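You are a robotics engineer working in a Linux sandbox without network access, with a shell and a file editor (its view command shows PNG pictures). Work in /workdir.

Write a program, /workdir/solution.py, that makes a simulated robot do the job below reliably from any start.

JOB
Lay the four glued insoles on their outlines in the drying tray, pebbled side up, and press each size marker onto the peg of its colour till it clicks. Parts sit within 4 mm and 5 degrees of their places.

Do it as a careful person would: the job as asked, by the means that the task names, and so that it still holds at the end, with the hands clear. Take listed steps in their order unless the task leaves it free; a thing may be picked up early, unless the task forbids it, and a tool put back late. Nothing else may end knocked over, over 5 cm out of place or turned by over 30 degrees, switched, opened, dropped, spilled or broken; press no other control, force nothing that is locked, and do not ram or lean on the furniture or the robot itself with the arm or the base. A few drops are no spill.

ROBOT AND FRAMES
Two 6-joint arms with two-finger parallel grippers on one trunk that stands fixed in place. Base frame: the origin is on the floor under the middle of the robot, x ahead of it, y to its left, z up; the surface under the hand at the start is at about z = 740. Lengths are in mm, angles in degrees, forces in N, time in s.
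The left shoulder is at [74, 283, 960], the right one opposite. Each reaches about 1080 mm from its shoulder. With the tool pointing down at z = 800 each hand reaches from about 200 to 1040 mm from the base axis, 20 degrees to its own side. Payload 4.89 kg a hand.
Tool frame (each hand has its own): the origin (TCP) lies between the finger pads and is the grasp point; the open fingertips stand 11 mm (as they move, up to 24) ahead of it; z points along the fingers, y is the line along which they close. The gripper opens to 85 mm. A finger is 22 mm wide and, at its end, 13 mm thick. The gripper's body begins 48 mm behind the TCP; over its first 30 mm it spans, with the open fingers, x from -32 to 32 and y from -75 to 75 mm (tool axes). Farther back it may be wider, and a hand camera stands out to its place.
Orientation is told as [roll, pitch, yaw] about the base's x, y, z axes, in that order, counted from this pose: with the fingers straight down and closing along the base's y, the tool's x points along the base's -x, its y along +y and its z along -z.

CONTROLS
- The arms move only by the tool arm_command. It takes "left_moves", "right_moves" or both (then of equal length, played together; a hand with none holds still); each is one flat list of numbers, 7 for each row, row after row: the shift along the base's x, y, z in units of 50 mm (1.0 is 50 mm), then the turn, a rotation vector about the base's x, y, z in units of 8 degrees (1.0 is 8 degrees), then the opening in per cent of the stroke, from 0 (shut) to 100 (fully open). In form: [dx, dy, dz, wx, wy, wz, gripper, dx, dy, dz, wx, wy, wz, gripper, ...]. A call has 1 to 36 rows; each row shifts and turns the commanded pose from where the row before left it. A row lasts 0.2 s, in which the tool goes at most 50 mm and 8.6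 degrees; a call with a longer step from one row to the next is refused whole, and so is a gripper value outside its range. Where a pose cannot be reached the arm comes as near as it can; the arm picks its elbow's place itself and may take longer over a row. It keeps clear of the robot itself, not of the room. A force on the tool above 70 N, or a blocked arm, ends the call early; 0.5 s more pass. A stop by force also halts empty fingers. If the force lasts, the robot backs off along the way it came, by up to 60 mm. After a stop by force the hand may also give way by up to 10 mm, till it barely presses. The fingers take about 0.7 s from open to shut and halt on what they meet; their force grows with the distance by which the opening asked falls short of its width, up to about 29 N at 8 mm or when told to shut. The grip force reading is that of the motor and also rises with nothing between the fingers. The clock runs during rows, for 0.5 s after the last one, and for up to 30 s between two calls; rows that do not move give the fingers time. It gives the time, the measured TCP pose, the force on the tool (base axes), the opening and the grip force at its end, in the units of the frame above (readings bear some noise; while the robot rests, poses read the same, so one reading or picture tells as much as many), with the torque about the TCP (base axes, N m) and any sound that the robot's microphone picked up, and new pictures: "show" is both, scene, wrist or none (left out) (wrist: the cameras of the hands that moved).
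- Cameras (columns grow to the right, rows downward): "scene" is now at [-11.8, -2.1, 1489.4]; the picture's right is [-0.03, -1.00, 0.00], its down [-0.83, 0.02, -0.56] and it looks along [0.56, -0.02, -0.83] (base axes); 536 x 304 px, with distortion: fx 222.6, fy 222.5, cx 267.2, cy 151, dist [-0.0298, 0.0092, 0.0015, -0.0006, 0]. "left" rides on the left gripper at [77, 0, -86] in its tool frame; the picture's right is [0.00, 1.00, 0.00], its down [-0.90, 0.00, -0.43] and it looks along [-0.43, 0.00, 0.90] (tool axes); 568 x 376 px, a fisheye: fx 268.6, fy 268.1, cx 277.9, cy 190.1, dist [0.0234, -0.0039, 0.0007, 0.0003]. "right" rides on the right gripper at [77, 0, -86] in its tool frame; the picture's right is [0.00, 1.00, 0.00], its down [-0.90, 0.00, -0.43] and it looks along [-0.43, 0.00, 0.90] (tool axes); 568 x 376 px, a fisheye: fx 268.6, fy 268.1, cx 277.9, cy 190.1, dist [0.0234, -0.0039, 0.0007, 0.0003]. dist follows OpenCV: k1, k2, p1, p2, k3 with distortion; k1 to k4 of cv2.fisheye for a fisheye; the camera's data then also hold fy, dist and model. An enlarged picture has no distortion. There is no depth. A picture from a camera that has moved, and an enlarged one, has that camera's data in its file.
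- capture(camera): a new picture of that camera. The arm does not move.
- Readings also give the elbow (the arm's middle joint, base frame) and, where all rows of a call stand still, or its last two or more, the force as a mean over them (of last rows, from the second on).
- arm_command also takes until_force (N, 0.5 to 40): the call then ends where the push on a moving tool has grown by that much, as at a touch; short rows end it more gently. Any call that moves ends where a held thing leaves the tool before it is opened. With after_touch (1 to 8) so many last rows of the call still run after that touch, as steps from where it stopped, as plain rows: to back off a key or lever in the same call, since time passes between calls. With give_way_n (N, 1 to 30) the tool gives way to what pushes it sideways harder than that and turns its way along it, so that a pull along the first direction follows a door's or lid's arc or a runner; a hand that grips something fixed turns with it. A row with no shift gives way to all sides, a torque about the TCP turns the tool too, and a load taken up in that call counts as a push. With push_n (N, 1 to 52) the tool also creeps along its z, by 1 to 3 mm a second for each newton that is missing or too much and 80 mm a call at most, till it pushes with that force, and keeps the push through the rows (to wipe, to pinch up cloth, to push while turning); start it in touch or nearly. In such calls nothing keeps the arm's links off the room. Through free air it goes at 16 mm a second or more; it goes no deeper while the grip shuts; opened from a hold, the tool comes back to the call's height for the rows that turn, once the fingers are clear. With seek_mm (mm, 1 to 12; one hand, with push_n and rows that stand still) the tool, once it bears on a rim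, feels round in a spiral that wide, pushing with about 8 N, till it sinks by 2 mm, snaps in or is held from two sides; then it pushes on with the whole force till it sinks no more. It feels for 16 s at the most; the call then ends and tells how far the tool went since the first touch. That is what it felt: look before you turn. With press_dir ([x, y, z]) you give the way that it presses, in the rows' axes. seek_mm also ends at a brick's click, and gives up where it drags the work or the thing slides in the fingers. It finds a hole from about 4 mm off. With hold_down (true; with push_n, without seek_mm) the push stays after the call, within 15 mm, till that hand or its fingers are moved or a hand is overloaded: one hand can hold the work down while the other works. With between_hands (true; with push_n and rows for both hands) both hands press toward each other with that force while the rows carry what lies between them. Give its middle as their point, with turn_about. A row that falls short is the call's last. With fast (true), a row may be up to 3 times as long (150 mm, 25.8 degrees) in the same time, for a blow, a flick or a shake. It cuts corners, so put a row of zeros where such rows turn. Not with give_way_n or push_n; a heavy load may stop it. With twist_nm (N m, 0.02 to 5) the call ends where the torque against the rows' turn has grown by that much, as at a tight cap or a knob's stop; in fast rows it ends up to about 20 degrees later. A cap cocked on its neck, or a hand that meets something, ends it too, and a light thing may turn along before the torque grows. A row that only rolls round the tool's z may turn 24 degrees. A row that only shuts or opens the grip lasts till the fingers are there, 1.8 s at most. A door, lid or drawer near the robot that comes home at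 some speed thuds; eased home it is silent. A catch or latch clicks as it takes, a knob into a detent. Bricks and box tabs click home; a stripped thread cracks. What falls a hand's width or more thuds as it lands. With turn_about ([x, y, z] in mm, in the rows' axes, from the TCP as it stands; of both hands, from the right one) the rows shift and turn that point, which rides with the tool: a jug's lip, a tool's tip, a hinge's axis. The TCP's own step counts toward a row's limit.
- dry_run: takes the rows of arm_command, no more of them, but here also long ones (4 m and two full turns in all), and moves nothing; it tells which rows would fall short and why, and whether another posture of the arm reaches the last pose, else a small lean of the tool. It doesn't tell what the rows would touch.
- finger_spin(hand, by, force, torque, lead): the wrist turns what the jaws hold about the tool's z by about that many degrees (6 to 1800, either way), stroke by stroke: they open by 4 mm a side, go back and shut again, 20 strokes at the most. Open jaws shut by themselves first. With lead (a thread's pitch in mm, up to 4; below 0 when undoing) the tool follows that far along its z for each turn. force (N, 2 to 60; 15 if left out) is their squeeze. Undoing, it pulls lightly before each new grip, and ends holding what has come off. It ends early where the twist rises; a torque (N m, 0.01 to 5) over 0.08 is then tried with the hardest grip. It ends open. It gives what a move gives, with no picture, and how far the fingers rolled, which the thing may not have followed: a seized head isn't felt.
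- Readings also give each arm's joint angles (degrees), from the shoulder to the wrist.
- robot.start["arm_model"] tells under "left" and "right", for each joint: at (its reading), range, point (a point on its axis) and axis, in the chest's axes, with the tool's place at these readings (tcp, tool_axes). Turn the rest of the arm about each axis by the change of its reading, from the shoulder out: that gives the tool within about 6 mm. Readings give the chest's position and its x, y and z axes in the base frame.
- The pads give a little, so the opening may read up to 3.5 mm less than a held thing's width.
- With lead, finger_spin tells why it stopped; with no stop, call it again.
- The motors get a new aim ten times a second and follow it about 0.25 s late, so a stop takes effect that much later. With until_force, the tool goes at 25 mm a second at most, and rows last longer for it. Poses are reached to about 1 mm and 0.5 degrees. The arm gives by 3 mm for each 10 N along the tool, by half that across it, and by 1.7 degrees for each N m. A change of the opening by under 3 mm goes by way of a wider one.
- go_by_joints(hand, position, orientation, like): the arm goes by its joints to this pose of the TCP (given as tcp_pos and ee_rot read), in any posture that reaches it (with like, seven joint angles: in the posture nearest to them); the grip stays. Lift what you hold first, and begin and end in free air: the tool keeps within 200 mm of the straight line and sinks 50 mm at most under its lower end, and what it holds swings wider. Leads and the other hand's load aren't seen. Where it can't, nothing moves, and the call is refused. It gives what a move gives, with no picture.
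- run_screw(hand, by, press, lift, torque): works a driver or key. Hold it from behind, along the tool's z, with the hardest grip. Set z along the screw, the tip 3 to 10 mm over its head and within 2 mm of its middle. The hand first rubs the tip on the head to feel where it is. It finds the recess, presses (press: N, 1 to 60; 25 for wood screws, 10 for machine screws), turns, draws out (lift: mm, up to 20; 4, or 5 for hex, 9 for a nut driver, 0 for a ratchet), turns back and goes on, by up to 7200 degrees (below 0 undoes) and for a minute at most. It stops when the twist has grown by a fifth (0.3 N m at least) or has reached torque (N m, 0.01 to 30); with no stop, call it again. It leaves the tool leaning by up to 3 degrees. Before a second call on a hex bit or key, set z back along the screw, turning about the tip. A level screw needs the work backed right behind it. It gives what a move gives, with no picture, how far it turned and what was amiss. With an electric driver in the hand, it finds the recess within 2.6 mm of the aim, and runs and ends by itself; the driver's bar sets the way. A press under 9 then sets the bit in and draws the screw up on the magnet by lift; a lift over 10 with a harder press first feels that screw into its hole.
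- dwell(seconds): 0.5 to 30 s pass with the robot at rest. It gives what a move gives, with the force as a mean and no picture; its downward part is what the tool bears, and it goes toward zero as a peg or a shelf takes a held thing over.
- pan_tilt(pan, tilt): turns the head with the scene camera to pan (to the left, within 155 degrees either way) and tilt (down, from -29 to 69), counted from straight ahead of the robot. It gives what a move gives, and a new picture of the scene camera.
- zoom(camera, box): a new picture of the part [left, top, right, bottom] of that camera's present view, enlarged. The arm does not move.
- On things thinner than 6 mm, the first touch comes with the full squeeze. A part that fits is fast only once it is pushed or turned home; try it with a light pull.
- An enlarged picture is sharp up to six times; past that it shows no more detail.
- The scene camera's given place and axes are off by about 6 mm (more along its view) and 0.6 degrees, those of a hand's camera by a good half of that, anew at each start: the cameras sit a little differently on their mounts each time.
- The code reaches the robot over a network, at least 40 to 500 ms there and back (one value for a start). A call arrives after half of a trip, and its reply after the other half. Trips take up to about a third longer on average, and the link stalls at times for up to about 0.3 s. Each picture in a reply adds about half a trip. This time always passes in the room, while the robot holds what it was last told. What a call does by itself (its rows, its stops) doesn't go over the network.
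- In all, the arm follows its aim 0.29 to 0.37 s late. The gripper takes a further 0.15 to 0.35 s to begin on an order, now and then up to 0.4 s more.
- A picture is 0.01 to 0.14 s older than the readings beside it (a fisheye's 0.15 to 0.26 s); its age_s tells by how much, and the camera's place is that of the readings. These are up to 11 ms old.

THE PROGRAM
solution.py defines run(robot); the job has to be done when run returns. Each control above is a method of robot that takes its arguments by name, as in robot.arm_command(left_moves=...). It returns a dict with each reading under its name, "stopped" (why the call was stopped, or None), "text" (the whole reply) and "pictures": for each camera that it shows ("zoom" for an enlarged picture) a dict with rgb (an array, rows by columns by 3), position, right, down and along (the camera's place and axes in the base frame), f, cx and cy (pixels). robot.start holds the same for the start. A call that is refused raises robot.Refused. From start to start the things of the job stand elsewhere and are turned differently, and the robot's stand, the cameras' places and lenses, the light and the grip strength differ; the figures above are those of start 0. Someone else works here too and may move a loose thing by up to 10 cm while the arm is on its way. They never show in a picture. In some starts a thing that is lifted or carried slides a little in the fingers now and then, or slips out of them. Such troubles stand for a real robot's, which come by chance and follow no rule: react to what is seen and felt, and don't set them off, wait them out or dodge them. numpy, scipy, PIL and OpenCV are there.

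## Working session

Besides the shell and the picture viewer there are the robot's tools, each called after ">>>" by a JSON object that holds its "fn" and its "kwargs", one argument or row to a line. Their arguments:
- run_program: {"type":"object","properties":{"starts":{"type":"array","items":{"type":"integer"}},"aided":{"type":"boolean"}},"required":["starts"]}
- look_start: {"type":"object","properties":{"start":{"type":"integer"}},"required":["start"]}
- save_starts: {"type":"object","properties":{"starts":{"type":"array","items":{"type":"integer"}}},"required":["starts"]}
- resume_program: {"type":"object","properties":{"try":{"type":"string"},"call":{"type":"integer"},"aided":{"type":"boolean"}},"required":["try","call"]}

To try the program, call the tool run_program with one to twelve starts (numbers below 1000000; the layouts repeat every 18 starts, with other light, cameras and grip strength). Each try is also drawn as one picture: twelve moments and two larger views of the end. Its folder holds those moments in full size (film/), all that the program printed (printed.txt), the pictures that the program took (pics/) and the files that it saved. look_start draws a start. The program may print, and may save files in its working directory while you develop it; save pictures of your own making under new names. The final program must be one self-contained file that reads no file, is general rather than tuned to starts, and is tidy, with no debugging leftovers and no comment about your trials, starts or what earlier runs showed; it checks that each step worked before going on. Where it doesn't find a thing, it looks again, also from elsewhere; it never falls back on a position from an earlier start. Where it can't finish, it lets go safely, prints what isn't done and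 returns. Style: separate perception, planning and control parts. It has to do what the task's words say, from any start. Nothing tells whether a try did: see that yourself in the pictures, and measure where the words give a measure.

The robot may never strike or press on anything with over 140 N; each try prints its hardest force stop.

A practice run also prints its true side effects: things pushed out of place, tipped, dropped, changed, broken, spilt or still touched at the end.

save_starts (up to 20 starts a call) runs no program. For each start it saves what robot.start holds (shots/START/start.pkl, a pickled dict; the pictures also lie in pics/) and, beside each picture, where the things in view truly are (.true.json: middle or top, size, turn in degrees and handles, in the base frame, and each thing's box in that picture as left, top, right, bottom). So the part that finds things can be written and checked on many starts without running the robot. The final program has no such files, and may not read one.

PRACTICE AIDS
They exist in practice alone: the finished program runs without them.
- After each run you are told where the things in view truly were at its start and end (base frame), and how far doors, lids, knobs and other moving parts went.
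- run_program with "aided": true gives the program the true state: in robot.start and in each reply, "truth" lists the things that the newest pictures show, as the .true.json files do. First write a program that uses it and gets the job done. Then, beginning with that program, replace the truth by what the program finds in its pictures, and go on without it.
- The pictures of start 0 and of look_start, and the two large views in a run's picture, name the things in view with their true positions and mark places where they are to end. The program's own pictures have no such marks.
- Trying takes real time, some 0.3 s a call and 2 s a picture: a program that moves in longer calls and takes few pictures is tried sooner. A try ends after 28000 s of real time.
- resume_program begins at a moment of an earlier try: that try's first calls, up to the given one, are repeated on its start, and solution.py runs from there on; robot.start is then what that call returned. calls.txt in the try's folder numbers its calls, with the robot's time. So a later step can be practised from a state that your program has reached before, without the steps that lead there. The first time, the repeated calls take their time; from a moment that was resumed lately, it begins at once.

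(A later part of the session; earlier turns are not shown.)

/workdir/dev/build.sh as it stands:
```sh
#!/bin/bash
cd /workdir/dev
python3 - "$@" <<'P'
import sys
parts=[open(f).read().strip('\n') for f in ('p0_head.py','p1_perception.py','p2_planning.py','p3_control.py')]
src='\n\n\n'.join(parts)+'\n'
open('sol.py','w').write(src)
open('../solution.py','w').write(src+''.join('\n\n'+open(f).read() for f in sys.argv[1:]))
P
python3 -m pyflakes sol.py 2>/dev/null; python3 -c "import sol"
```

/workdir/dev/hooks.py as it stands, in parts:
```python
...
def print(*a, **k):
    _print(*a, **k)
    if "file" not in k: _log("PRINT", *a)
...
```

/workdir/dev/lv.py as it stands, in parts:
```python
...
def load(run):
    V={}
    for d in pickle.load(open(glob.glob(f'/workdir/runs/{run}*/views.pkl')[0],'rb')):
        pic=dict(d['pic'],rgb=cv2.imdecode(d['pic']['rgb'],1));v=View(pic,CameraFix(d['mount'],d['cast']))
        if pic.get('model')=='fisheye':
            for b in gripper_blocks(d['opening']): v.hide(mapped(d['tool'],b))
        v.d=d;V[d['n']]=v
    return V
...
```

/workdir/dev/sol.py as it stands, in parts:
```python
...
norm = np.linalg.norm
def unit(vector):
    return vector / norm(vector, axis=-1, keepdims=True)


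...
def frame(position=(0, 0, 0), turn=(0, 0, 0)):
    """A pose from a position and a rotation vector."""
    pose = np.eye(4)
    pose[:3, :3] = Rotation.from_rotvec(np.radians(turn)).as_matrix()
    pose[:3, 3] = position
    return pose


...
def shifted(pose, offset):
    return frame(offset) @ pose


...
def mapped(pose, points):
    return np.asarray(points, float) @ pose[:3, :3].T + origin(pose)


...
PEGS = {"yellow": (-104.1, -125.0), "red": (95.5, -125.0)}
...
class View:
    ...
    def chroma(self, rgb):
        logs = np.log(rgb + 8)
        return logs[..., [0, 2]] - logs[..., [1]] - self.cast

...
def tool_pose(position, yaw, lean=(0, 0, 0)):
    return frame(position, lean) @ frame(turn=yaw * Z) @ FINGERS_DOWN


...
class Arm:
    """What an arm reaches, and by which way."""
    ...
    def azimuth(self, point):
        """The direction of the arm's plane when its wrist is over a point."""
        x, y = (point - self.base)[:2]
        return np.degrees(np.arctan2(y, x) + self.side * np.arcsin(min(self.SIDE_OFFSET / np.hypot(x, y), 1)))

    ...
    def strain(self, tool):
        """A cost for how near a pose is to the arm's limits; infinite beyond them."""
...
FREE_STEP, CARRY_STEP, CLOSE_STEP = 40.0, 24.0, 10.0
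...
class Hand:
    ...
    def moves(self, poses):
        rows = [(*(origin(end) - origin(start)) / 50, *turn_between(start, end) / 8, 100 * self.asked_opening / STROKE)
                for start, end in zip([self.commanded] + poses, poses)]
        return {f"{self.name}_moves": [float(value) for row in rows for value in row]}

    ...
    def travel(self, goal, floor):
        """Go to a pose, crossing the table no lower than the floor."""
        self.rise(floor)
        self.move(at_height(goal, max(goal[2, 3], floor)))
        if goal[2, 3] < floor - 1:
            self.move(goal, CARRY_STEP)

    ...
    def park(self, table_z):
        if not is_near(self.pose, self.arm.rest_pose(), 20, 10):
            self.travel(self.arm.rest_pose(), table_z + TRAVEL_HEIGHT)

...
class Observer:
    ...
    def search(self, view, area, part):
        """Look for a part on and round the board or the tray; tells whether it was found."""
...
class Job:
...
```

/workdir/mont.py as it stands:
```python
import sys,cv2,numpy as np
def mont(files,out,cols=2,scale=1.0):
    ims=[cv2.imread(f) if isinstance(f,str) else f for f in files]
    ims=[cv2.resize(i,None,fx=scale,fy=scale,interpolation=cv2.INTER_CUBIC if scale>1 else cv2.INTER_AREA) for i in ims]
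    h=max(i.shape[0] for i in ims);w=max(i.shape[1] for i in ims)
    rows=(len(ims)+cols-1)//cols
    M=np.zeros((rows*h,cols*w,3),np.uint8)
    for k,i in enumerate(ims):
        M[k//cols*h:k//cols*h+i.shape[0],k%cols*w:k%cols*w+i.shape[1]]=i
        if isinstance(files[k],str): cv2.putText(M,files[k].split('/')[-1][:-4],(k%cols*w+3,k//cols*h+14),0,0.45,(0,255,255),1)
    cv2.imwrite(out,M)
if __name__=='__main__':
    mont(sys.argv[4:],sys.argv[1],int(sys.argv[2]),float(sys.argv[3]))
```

View /workdir/pics/a.png

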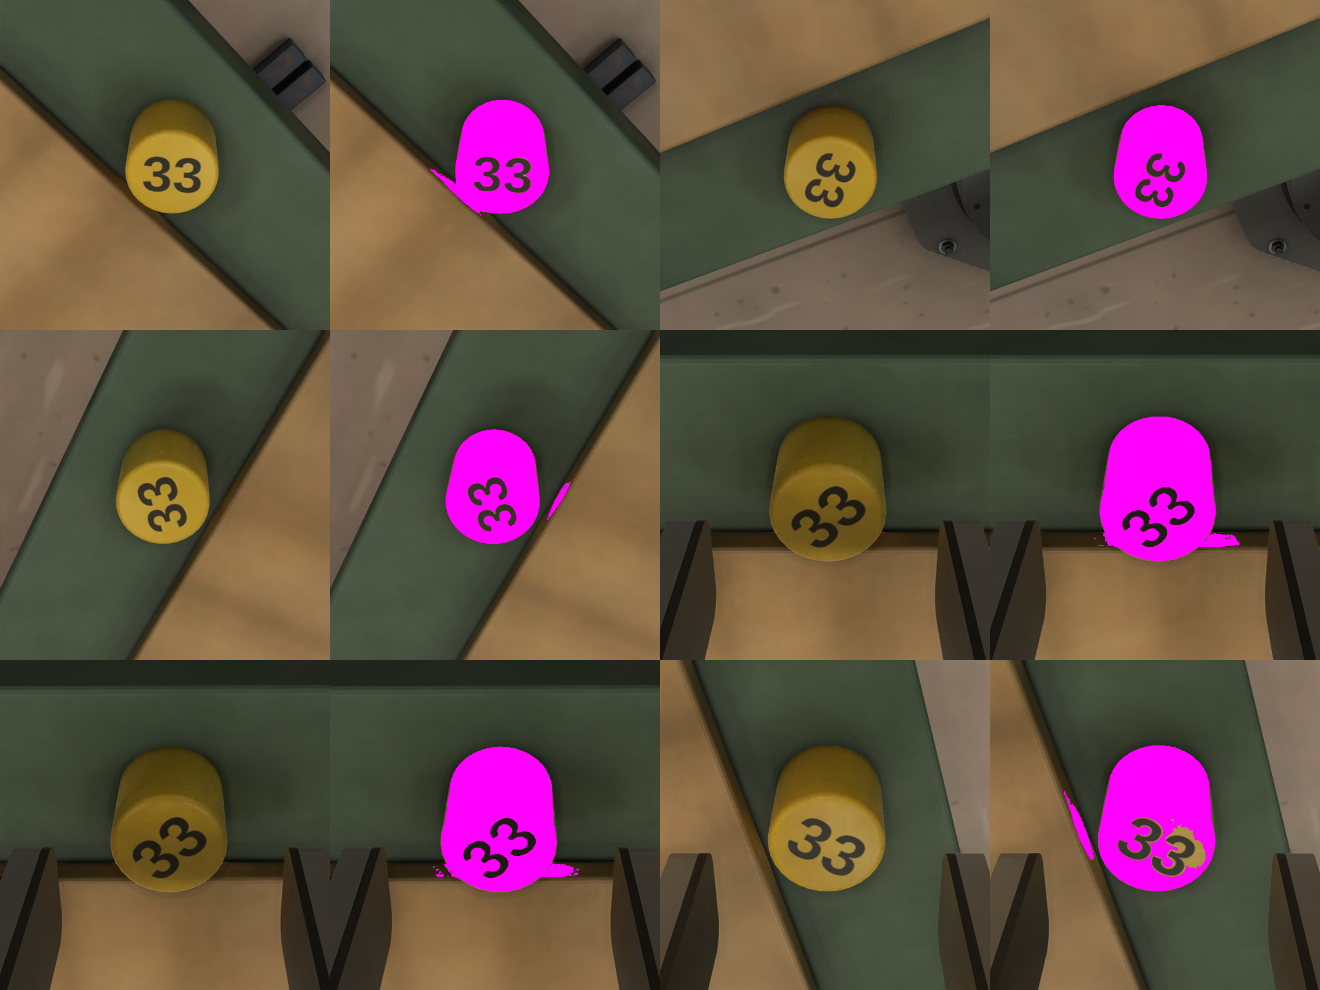

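```bash
cd /workdir/dev; cat t_mark.py | head -50; ls /workdir/runs/*/views.pkl; cat > t_b.py <<'P'
from lv import *
st=pickle.load(open('/workdir/shots/4/start.pkl','rb'))
arms=[Arm(n,st) for n in('right','left')]
print([a.base for a in arms])
def detail(self,tool):
    wrist, angle = self.wrist(tool), np.radians(self.azimuth(self.wrist(tool)))
    across = np.array([-np.sin(angle), np.cos(angle), 0])
    link = unit(np.cross(tool[:3, 2], across))
    forearm_end = wrist - self.WRIST_LINK * link
    stretch = norm(np.cross(forearm_end - self.base, across))
    roll = abs(np.degrees(np.arctan2(tool[:3, 1] @ link, tool[:3, 1] @ np.cross(link, tool[:3, 2]))))
    return np.degrees(angle),stretch,roll,norm((wrist-self.base)[:2]),self.strain(tool)
for p in [(287,-353,780),(287,-154,780)]:
  for lean in (0,8,16,-8,-16):
    print(p,lean,np.round(detail(arms[0],tool_pose(p,0,(0,lean,0))),1),np.round(detail(arms[1],tool_pose(p,0,(0,lean,0))),1))
print(st['arm_model']['right'])
P
python3 t_b.py
```

```text
import pickle,sys,time,json;sys.path.append('..')
exec(open('p0_head.py').read()+open('p1_perception.py').read())
from mont import mont
np.set_printoptions(precision=2,suppress=True,linewidth=200)
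ims=[]
for st in (1,8):
    S=pickle.load(open(f'../runs/006_start{st}/shots.pkl','rb'))
    for k in range(0,len(S),3):
        G=S[k:k+3];near=G[0]['p']-(0,0,90)
        tr=[t for t in G[0]['truth'] if t['name']=='size marker'];print(tr)
        for col in PEGS:
            t=time.time()
            sg=[MarkerSighting(View(s['pic'],CameraFix()),col,near) for s in G]
            if all(s.found for s in sg):
                p,e=resolve_marker(sg,near);print(col,origin(p),p[:3,2],tilt(p),e,[s.lettering(p) for s in sg],time.time()-t)
                for s in sg:
                    im=np.uint8(s.view.rgb[...,::-1]).copy();im[s.painted>0]//=2
                    for q in s.view.project(mapped(p,MARKER_RIMS)): cv2.circle(im,tuple(np.int32(q)),1,(255,255,0),-1)
                    ims.append(im)
mont(ims,'../pics/a.png',3,.6)
/workdir/runs/008_start0/views.pkl
/workdir/runs/009_start0/views.pkl
/workdir/runs/009_start1/views.pkl
/workdir/runs/011_start12/views.pkl
/workdir/runs/011_start14/views.pkl
/workdir/runs/011_start2/views.pkl
/workdir/runs/011_start5/views.pkl
/workdir/runs/011_start8/views.pkl
/workdir/runs/014_start1/views.pkl
/workdir/runs/014_start11/views.pkl
/workdir/runs/014_start15/views.pkl
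/workdir/runs/014_start16/views.pkl
/workdir/runs/014_start3/views.pkl
/workdir/runs/014_start4/views.pkl
/workdir/runs/015_start11/views.pkl
/workdir/runs/015_start12/views.pkl
/workdir/runs/015_start14/views.pkl
/workdir/runs/015_start4/views.pkl
/workdir/runs/015_start6/views.pkl
/workdir/runs/015_start8/views.pkl
[array([  60.1, -419.9,  959.8]), array([ 60.1, 420.1, 959.8])]
(287, -353, 780) 0 [-18.1 113.5  18.1 236.6   inf] [-64.1 697.3  64.1 805.7   0.2]
(287, -353, 780) 8 [-15.5 152.9  15.3 269.    2.4] [-61.9 708.1  61.7 815.8   0.2]
(287, -353, 780) 16 [-13.6 190.8  13.1 301.1   1.2] [-59.9 720.2  58.9 827.    0.2]
(287, -353, 780) -8 [-21.8  72.5  21.7 204.5   inf] [-66.3 687.8  66.1 796.9   0.2]
(287, -353, 780) -16 [-27.9  31.3  26.9 173.6   inf] [-68.5 679.9  67.7 789.5   0.2]
(287, -154, 780) 0 [ 27.  231.4  27.  349.6   0.1] [-55.9 506.4  55.9 617.3   0.2]
(287, -154, 780) 8 [ 24.5 258.5  24.3 372.3   0.1] [-53.3 520.9  53.  630.5   0.1]
(287, -154, 780) 16 [ 22.4 287.   21.6 396.1   0.1] [-50.9 537.   49.8 644.8   0.1]
(287, -154, 780) -8 [ 29.9 206.5  29.7 328.7   0.8] [-58.6 493.8  58.4 605.7   0.2]
(287, -154, 780) -16 [ 33.4 185.1  32.3 310.4   1.4] [-61.4 483.3  60.5 596.    0.2]
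{'at': [-8.27, 14.83, 0.0, 86.61, 101.5, 90.12, -8.31], 'range': [[-170.0, 170.0], [-95.0, 112.0], [0.0, 0.0], [2.0, 164.0], [-66.0, 273.0], [-170.0, 170.0], [-175.0, 175.0]], 'point': [[60.0, -420.0, 0.0], [79.8, -283.4, 0.0], [79.8, -283.4, 0.0], [168.7, -428.7, 410.8], [548.9, -484.0, 333.1], [567.2, -358.3, 333.1], [666.2, -372.9, 233.2]], 'axis': [[0.0, 0.0, 1.0], [0.1438, 0.9896, 0.0], [0.0, 0.0, 0.0], [0.1438, 0.9896, 0.0], [-0.1438, -0.9896, 0.0], [-0.9896, 0.1438, -0.0011], [0.0008, -0.0023, -1.0]], 'slides': [False, False, False, False, False, False, False], 'tcp': [666.3, -373.2, 91.1], 'tool_axes': [[-1.0, -0.0007, -0.0008], [-0.0007, 1.0, -0.0023], [0.0008, -0.0023, -1.0]]}
```

```bash
cd /workdir/dev; cat > t_c.py <<'P'
from lv import *
import json
for s in range(0,20):
    st=pickle.load(open(f'/workdir/shots/{s}/start.pkl','rb'))
    T={}
    for f in glob.glob(f'/workdir/shots/{s}/pics/*.true.json'):
        j=json.load(open(f))
        for t in (j if isinstance(j,list) else j['things']):
            T[(t['name'],tuple(np.round(t['centre'])))]=t
    tr=[t for t in T.values() if t['name']=='drying tray'][0]; bo=[t for t in T.values() if t['name']=='insole board']
    tray=frame(tr['centre'],tr['yaw']*Z)
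    print(s,tr['centre'][:2],tr['yaw'],'pegs',[np.round(mapped(tray,(*p,0))[:2]) for p in PEGS.values()],'board',bo and bo[0]['centre'][:2],'markers',[t['centre'] for t in T.values() if t['name']=='size marker'], st['chest position'])
P
python3 t_c.py
```

```text
0 [538.0, -197.0] -89.0 pegs [array([411., -95.]), array([ 415., -295.])] board [515.0, 235.0] markers [[339.0, 93.0, 751.0], [382.0, 275.0, 759.0]] [0.1, -0.0, 960.2]
1 [574.0, -305.0] -90.0 pegs [array([ 449., -201.]), array([ 449., -400.])] board [565.0, 135.0] markers [[408.0, -69.0, 755.0], [402.0, 146.0, 752.0]] [0.0, 0.2, 960.1]
2 [587.0, -344.0] -90.0 pegs [array([ 462., -240.]), array([ 462., -440.])] board [565.0, 85.0] markers [[404.0, 1.0, 751.0], [421.0, 261.0, 759.0]] [-0.1, 0.1, 959.9]
3 [469.0, -348.0] -90.0 pegs [array([ 344., -244.]), array([ 344., -444.])] board [465.0, 85.0] markers [[308.0, -28.0, 755.0], [328.0, 244.0, 759.0]] [0.0, 0.1, 960.1]
4 [412.0, -258.0] -90.0 pegs [array([ 287., -154.]), array([ 287., -354.])] board [415.0, 185.0] markers [[237.0, 139.0, 751.0], [272.0, 35.0, 759.0]] [0.1, 0.1, 959.8]
5 [542.0, -251.0] -88.0 pegs [array([ 413., -151.]), array([ 420., -351.])] board [565.0, 185.0] markers [[389.0, 72.0, 751.0], [392.0, 254.0, 751.0]] [0.1, 0.1, 960.0]
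6 [592.0, -257.0] -90.0 pegs [array([ 467., -153.]), array([ 467., -352.])] board [565.0, 185.0] markers [[392.0, 103.0, 751.0], [402.0, 6.0, 751.0]] [-0.1, -0.1, 960.1]
7 [500.0, -253.0] -88.0 pegs [array([ 371., -153.]), array([ 378., -353.])] board [520.0, 185.0] markers [[344.0, 79.0, 751.0], [409.0, 19.0, 759.0]] [0.1, 0.0, 960.0]
8 [516.0, -320.0] -94.0 pegs [array([ 399., -207.]), array([ 385., -407.])] board [544.0, 120.0] markers [[415.0, 200.0, 759.0], [380.0, 246.0, 752.0]] [0.2, -0.2, 960.0]
9 [617.0, -346.0] -90.0 pegs [array([ 492., -242.]), array([ 492., -442.])] board [615.0, 85.0] markers [[445.0, 264.0, 751.0], [486.0, 130.0, 759.0]] [-0.1, 0.1, 960.0]
10 [515.0, -355.0] -90.0 pegs [array([ 390., -251.]), array([ 390., -450.])] board [535.0, 83.0] markers [[344.0, -10.0, 751.0], [391.0, 257.0, 759.0]] [-0.1, -0.0, 959.9]
11 [515.0, -205.0] -90.0 pegs [array([ 390., -101.]), array([ 390., -300.])] board [515.0, 235.0] markers [[355.0, 376.0, 752.0], [342.0, 223.0, 751.0]] [0.0, 0.1, 960.1]
12 [595.0, -246.0] -90.0 pegs [array([ 470., -142.]), array([ 470., -342.])] board [565.0, 185.0] markers [[401.0, 144.0, 751.0], [428.0, 38.0, 759.0]] [0.0, -0.1, 960.0]
13 [565.0, -255.0] -90.0 pegs [array([ 440., -151.]), array([ 440., -350.])] board [565.0, 185.0] markers [[438.0, 38.0, 759.0], [393.0, 117.0, 751.0]] [0.0, 0.0, 960.0]
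14 [531.0, -457.0] 93.0 pegs [array([ 661., -554.]), array([ 651., -355.])] board [515.0, 35.0] markers [[419.0, -196.0, 751.0], [357.0, 133.0, 755.0]] [-0.0, -0.2, 960.1]
15 [574.0, -347.0] 90.0 pegs [array([ 699., -451.]), array([ 699., -252.])] board [580.0, 100.0] markers [[455.0, -79.0, 759.0], [408.0, 252.0, 751.0]] [-0.1, 0.2, 959.9]
16 [436.0, -352.0] -87.0 pegs [array([ 306., -255.]), array([ 316., -454.])] board [415.0, 85.0] markers [[241.0, -73.0, 751.0], [260.0, 123.0, 755.0]] [-0.0, -0.0, 960.1]
17 [454.0, -252.0] -87.0 pegs [array([ 324., -155.]), array([ 334., -354.])] board [465.0, 185.0] markers [[297.0, 148.0, 751.0], [289.0, 206.0, 751.0]] [-0.1, -0.1, 960.1]
18 [538.0, -197.0] -89.0 pegs [array([411., -95.]), array([ 415., -295.])] board [515.0, 235.0] markers [[339.0, 93.0, 751.0], [382.0, 275.0, 759.0]] [0.1, 0.1, 959.9]
19 [574.0, -305.0] -90.0 pegs [array([ 449., -201.]), array([ 449., -400.])] board [565.0, 135.0] markers [[408.0, -69.0, 755.0], [402.0, 146.0, 752.0]] [-0.0, 0.1, 960.0]
```

```bash
cd /workdir/dev; cat > exp.py <<'P'
def run(robot):
    import json
    job = Job(robot); R, L = job.hands
    out = []
    def dry(hand, goal, tag):
        poses = []
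        for start, end in zip([hand.commanded, shifted(goal, 50 * Z)], [shifted(goal, 50 * Z), goal]):
            sweep = list(chain(*hand.arm.sweep(start, end, FREE_STEP)))
            poses += sweep[::-len(sweep) // 8][::-1]
        t = robot.dry_run(**hand.moves(poses))["text"]
        out.append(dict(tag=tag, hand=hand.name, goal=goal.tolist(), text=t[:400]))
    L.park(740); R.travel(tool_pose((420, -330, 880), 0), 860)
    leans = [(0, 0)] + [(m * np.cos(a), m * np.sin(a)) for m in (12, 24) for a in np.radians((30, 60, 90, 120, 150, 180, 0))] + [(0, 35)]
    for p in ((287, -354, 780), (255, -354, 780)):
        for lx, ly in leans if p[0] == 287 else [(0, 12), (0, 24), (0, 35), (-12, 21), (12, 21)]:
            for yaw in (-160, -90, -25, 0, 25, 90, 150):
                dry(R, tool_pose(p, yaw, (lx, ly, 0)), ["R", p, round(lx), round(ly), yaw])
    for k, pos in enumerate(((430, -630, 1050), (560, -640, 1100), (640, -520, 1200), (300, -780, 1050))):
        pos = np.array(pos, float)
        R.travel(tool_pose(pos, R.arm.azimuth(pos)), 860)
        for lx, ly in ((0, 0), (0, 15), (0, 30), (0, -15)):
            for yaw in (-160, -25, 0, 25):
                dry(L, tool_pose((287, -354, 780), yaw, (lx, ly, 0)), ["L", k, lx, ly, yaw])
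    json.dump(out, open("dry.json", "w"))
P
./build.sh exp.py
```

```text
(no output)
```

>>> {"fn": "run_program", "kwargs": {
  "starts": [4],
  "aided": true
}}

```text
start 4: the program ran to its end; ended at 93 s after 217 calls; force stops 0; side effects: none; picture: runs/016_start4/film.png
truly, at the start (base frame, mm): drying tray middle [412.0, -258.0, 753.0], turned -90.0 degrees; small left insole middle [427.0, 234.0, 764.0], turned -92.0 degrees; small right insole middle [435.0, 30.0, 764.0], turned -91.0 degrees; large left insole middle [431.0, 132.0, 764.0], turned -88.0 degrees; large right insole middle [431.0, 340.0, 764.0], turned -89.0 degrees; size marker middle [237.0, 139.0, 751.0], turned -90.0 degrees; size marker middle [272.0, 35.0, 759.0], turned 127.0 degrees; insole board middle [415.0, 185.0, 750.0], turned -90.0 degrees; drying tray leaflet middle [755.0, -79.0, 873.0], turned -94.0 degrees; green buffing cloth middle [565.0, -632.0, 762.0]
truly, at the end (base frame, mm): drying tray middle [412.0, -258.0, 753.0], turned -90.0 degrees; small left insole middle [427.0, 234.0, 764.0], turned -92.0 degrees; small right insole middle [435.0, 30.0, 764.0], turned -91.0 degrees; large left insole middle [431.0, 132.0, 764.0], turned -88.0 degrees; large right insole middle [431.0, 340.0, 764.0], turned -89.0 degrees; size marker middle [237.0, 139.0, 751.0], turned -90.0 degrees; size marker middle [272.0, 35.0, 759.0], turned 127.0 degrees; sample label middle [583.0, 555.0, 815.0], turned -90.0 degrees; green-banded insole pair middle [388.0, 570.0, 749.0], turned 178.0 degrees; orange-banded insole pair middle [482.0, 570.0, 749.0], turned -178.0 degrees; sample box right inner wall middle [389.0, 753.0, 741.0], turned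 to 0.0 degrees (shut 90.0, open 0.0); yellow-banded insole pair middle [294.0, 570.0, 749.0], turned -177.0 degrees; label feeder middle [621.0, 555.0, 777.0], turned -90.0 degrees; yellow duster middle [401.0, -624.0, 754.0]; try-on sock middle [450.0, -855.0, 743.0]; sample box right back ear middle [481.0, 847.0, 741.0], turned to 0.0 degrees (shut 90.0, open 0.0)
truly, parts that move: sample box right inner wall turns from 90 (shut) to 0 (open) degrees: 0 at the start, 0 to 0 on the way, 0 at the end; sample box right back ear turns from 90 (shut) to 0 (open) degrees: 0 at the start, 0 to 0 on the way, 0 at the end; sample box right lid wing turns from 90 (shut) to 0 (open) degrees: 0 at the start, 0 to 0 on the way, 0 at the end
```

```bash
cd /workdir/dev; cat > t_d.py <<'P'
from lv import *
import json,re
st=pickle.load(open('/workdir/shots/4/start.pkl','rb'))
arms={n:Arm(n,st) for n in('right','left')}
def detail(self,tool):
    wrist, angle = self.wrist(tool), np.radians(self.azimuth(self.wrist(tool)))
    across = np.array([-np.sin(angle), np.cos(angle), 0])
    link = unit(np.cross(tool[:3, 2], across))
    forearm_end = wrist - self.WRIST_LINK * link
    return norm(np.cross(forearm_end - self.base, across))
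D=json.load(open('/workdir/runs/016_start4/dry.json'))
rows={}
for d in D:
    t=d['text']; m=re.search(r'\(row \d+: (.*?); short by ([\d.]+) mm and ([\d.]+)',t)
    code='  ok   ' if 'fall short' not in t else (m.group(1)[-9:-5]+'%3d'%float(m.group(2)) if m else '???')
    rows.setdefault(str(d['tag'][:-1])+' s%.0f'%detail(arms[d['hand']],np.array(d['goal'])),[]).append('%d:%s'%(d['tag'][-1],code))
for k,v in rows.items(): print('%-42s'%k,' '.join(v))
print({re.search(r'\(row \d+: (.*?);',d['text']).group(1) for d in D if 'fall short' in d['text']})
P
python3 t_d.py
```

```text
['R', [287, -354, 780], 0, 0] s113         -160:ot's 15 -90:ot's  5 -25:ot's 10 0:ot's 10 25:ot's 10 90:ot's  5 150:ot's  9
['R', [287, -354, 780], 10, 6] s138        -160:ot's 11 -90:ot's 12 -25:ot's 13 0:ot's 13 25:ot's 13 90:ot's 12 150:shou  6
['R', [287, -354, 780], 6, 10] s161        -160:ot's  4 -90:ot's  5 -25:ot's  5 0:ot's  5 25:ot's  5 90:ot's  5 150:ot's  4
['R', [287, -354, 780], 0, 12] s172        -160:  ok    -90:  ok    -25:  ok    0:  ok    25:  ok    90:  ok    150:  ok   
['R', [287, -354, 780], -6, 10] s170       -160:  ok    -90:  ok    -25:  ok    0:  ok    25:  ok    90:  ok    150:  ok   
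['R', [287, -354, 780], -10, 6] s155       -160:ot's  8 -90:ot's 10 -25:ot's 10 0:ot's 11 25:ot's 11 90:ot's 10 150:ot's 10
['R', [287, -354, 780], -12, 0] s129       -160:ot's  6 -90:ot's  5 -25:ot's  8 0:ot's  6 25:ot's  8 90:ot's  5 150:ot's  5
['R', [287, -354, 780], 12, 0] s108        -160:ot's  3 -90:ot's  9 -25:ot's 18 0:ot's 13 25:ot's 18 90:ot's  9 150:ot's  4
['R', [287, -354, 780], 21, 12] s168       -160:  ok    -90:  ok    -25:  ok    0:  ok    25:  ok    90:  ok    150:  ok   
['R', [287, -354, 780], 12, 21] s208       -160:  ok    -90:  ok    -25:  ok    0:  ok    25:  ok    90:  ok    150:  ok   
['R', [287, -354, 780], 0, 24] s227        -160:  ok    -90:  ok    -25:  ok    0:  ok    25:  ok    90:  ok    150:  ok   
['R', [287, -354, 780], -12, 21] s224      -160:  ok    -90:  ok    -25:  ok    0:  ok    25:  ok    90:  ok    150:  ok   
['R', [287, -354, 780], -21, 12] s199      -160:  ok    -90:  ok    -25:  ok    0:  ok    25:  ok    90:  ok    150:  ok   
['R', [287, -354, 780], -24, 0] s154       -160:ot's 16 -90:ot's 16 -25:ot's 18 0:ot's 17 25:ot's 18 90:ot's 16 150:ot's 16
['R', [287, -354, 780], 24, 0] s115        -160:ot's  9 -90:ot's  3 -25:ot's 13 0:ot's  7 25:ot's 10 90:ot's  4 150:ot's  8
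['R', [287, -354, 780], 0, 35] s275        -160:  ok    -90:  ok    -25:  ok    0:  ok    25:  ok    90:  ok    150:  ok   
['R', [255, -354, 780], 0, 12] s141        -160:ot's  7 -90:ot's  8 -25:ot's  9 0:ot's  9 25:ot's  9 90:ot's  8 150:ot's  7
['R', [255, -354, 780], 0, 24] s195        -160:  ok    -90:  ok    -25:  ok    0:  ok    25:  ok    90:  ok    150:  ok   
['R', [255, -354, 780], 0, 35] s242        -160:  ok    -90:  ok    -25:  ok    0:  ok    25:  ok    90:  ok    150:  ok   
['R', [255, -354, 780], -12, 21] s194      -160:  ok    -90:  ok    -25:  ok    0:  ok    25:  ok    90:  ok    150:  ok   
['R', [255, -354, 780], 12, 21] s176       -160:  ok    -90:  ok    -25:  ok    0:  ok    25:  ok    90:  ok    150:  ok   
['L', 0, 0, 0] s698                        -160:othe 67 -25:othe 80 0:othe 30 25:othe 47
['L', 0, 0, 15] s720                       -160:  ok    -25:othe 56 0:othe  3 25:othe  8
['L', 0, 0, 30] s745                       -160:  ok    -25:  ok    0:  ok    25:  ok   
['L', 0, 0, -15] s682                      -160:othe 36 -25:othe 33 0:othe 36 25:othe 63
['L', 1, 0, 0] s698                        -160:othe 12 -25:othe 83 0:othe 30 25:othe 36
['L', 1, 0, 15] s720                       -160:  ok    -25:othe 38 0:othe 66 25:  ok   
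['L', 1, 0, 30] s745                       -160:  ok    -25:  ok    0:  ok    25:  ok   
['L', 1, 0, -15] s682                      -160:othe 28 -25:othe 26 0:othe 45 25:othe 63
['L', 2, 0, 0] s698                        -160:othe 13 -25:othe 12 0:othe 54 25:othe 12
['L', 2, 0, 15] s720                       -160:  ok    -25:  ok    0:  ok    25:  ok   
['L', 2, 0, 30] s745                       -160:  ok    -25:  ok    0:  ok    25:  ok   
['L', 2, 0, -15] s682                      -160:othe 87 -25:othe 84 0:othe 28 25:othe 30
['L', 3, 0, 0] s698                        -160:othe 72 -25:othe 79 0:othe 83 25:othe 19
['L', 3, 0, 15] s720                       -160:othe 27 -25:othe 37 0:othe 72 25:othe  6
['L', 3, 0, 30] s745                       -160:  ok    -25:  ok    0:othe 49 25:othe 58
['L', 3, 0, -15] s682                      -160:othe 16 -25:othe  8 0:othe 14 25:othe 17
{'joint 6 at its end (1 is at the shoulder)', 'the arm would meet the other arm', "the arm would meet the robot's body"}
```

```bash
cd /workdir/dev; grep -E "PLAN .*marker|PRINT|marker" ../runs/015_start8/log.txt | cut -c1-250 | head -30; cat > t_e.py <<'P'
from lv import *
V=load('015_start12')
def show(v,pts):
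    g=cv2.GaussianBlur(v.rgb,(0,0),1.2)
    for name,(x,y) in pts.items():
        x,y=int(x*568/330),int(y*568/330)
        print(' ',name,g[y,x],v.chroma(g[y,x]))
show(V[147],{'spur':(230,210),'spur2':(222,208),'side':(170,100),'sideedge':(135,110),'top':(140,170),'boardside':(280,210),'wood':(170,270)})
show(V[199],{'spur':(90,170),'side':(170,95),'top':(140,160),'hl':(205,190)})
show(V[135],{'spur':(120,190),'side':(170,110),'top':(170,150)})
P
python3 t_e.py
```

```text
[4|11] search 4 yellow marker (427.5 193.0 755.0 | 0.0 t0.0)
[4|11] search 4 red marker (389.5 237.0 755.0 | 0.0 t0.0)
[143|302]  marker [136, 139, 143] (415.2 199.9 760.2 | 0.0 t0.0) [0. 0. 1.] 0.82 [(0.92, 1), (0.9, 1), (0.91, 1)] true[415.0, 200.0, 759.0] y154.0 t0 z[748.0, 770.0]
[144|302] PLAN yellow marker right (415.2 199.9 777.2 | y60.0 l0.0,-0.0) -> (398.8 -206.0 780.0 | y-4.5 l-0.0,-0.0) w24.0 o42.0 True
[148|314] PRINT yellow marker: it is not seen where it was
[153|329] search 153 yellow marker (448.5 133.0 755.0 | 0.0 t0.0)
[153|329] search 153 red marker (388.5 237.0 755.0 | 0.0 t0.0)
[169|368]  marker [162, 165, 169] (436.4 140.8 759.9 | 0.0 t0.0) [0. 0. 1.] 0.14 [(0.91, 1), (0.91, 1), (0.91, 1)] true[437.0, 140.0, 759.0] y152.0 t0 z[748.0, 770.0]
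[170|368] PLAN yellow marker right (436.4 140.8 783.9 | y0.0 l0.0,-0.0) -> (399.0 -206.4 787.0 | y-4.5 l-0.0,-0.0) w24.0 o42.0 True
[174|377]  marker again 174 (436.5 141.2 759.6 | 0.0 t0.0) 0.1 true[437.0, 140.0, 759.0] y152.0 t0 z[748.0, 770.0]
[209|457]  marker [197, 200, 204, 209] (379.7 245.9 752.8 | 2.1 t93.8) [-1.  -0.  -0.1] 0.31 [(0.18, 1), (-0.45, 0), (0.16, 1), (-0.8, 0)] true[380.0, 246.0, 752.0] y92.0 t90 z[736.0, 768.0]
[222|457] PLAN red marker right (378.1 245.8 775.7 | y92.1 l0.1,-3.8) -> (543.8 -30.0 783.0 | y90.5 l0.0,0.0) w22.0 o40.0 False
[226|474]  marker again 226 (379.4 247.7 749.8 | 2.1 t93.8) 0.2 true[380.0, 246.0, 752.0] y92.0 t90 z[736.0, 768.0]
[231|490] PRINT red marker: a move was cut short: stopped in row 24 (right hand): the held thing left the tool; the commanded pose is now the measured one
[236|502] search 236 red marker (555.0 -9.0 755.0 | 0.0 t0.0)
[255|547]  marker [245, 248, 252, 255] (535.5 -1.2 760.2 | -178.5 t86.4) [-1.  -0.   0.1] 0.29 [(0.41, 1), (-0.28, 0), (0.11, 0), (0.79, 1)] true[536.0, -2.0, 760.0] y85.0 t88 z[744.0, 775.0]
[256|547] PLAN red marker right (526.2 -1.5 779.1 | y1.5 l0.7,-26.4) -> (557.5 -30.0 778.5 | y-0.0 l0.0,40.0) w24.0 o42.0 False
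[260|555]  marker again 260 (535.7 -1.1 759.9 | -178.5 t86.4) 0.1 true[536.0, -2.0, 760.0] y85.0 t88 z[744.0, 775.0]
[282|607]  marker [275, 278, 282] (554.5 -32.7 759.8 | 0.0 t0.0) [0. 0. 1.] 0.28 [(0.91, 1), (0.91, 1), (0.91, 1)] true[555.0, -33.0, 759.0] y7.0 t0 z[748.0, 770.0]
[283|607] PLAN red marker right (554.5 -32.7 776.8 | y0.0 l0.0,-0.0) -> (383.4 -405.4 780.0 | y-4.4 l-0.0,-0.0) w24.0 o42.0 True
[287|618]  marker again 287 (554.8 -32.4 759.4 | 0.0 t0.0) 0.23 true[555.0, -33.0, 759.0] y7.0 t0 z[748.0, 770.0]
[349|735] PRINT All insoles and markers are in their places.
[349|735] PRINT calls 349 real 884 sim 734.7 {'arm_command': [177, 531.2], 'pan_tilt': [3, 6.1], 'zoom': [32, 72.8], 'dry_run': [80, 71.9], 'capture': [57, 121.0]} cpu 80
  spur [56.46 40.84 15.82] [ 0.25 -0.6 ]
  spur2 [51.65 36.24 13.53] [ 0.28 -0.6 ]
  side [73.76 59.97 13.32] [ 0.16 -1.04]
  sideedge [85.32 68.9  18.94] [ 0.17 -0.93]
  top [119.32  92.52  26.06] [ 0.21 -0.97]
  boardside [59.17 47.85 28.57] [ 0.16 -0.31]
  wood [132.63 101.92  63.02] [ 0.22 -0.32]
  spur [80.87 59.84 21.65] [ 0.25 -0.71]
  side [86.82 66.24 13.94] [ 0.22 -1.1 ]
  top [164.06 130.45  54.15] [ 0.19 -0.69]
  hl [122.84 103.99  63.16] [ 0.13 -0.34]
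  spur [90.64 66.41 32.41] [ 0.26 -0.49]
  side [94.78 75.45 19.56] [ 0.19 -0.99]
  top [188.05 152.06  55.02] [ 0.18 -0.82]
```

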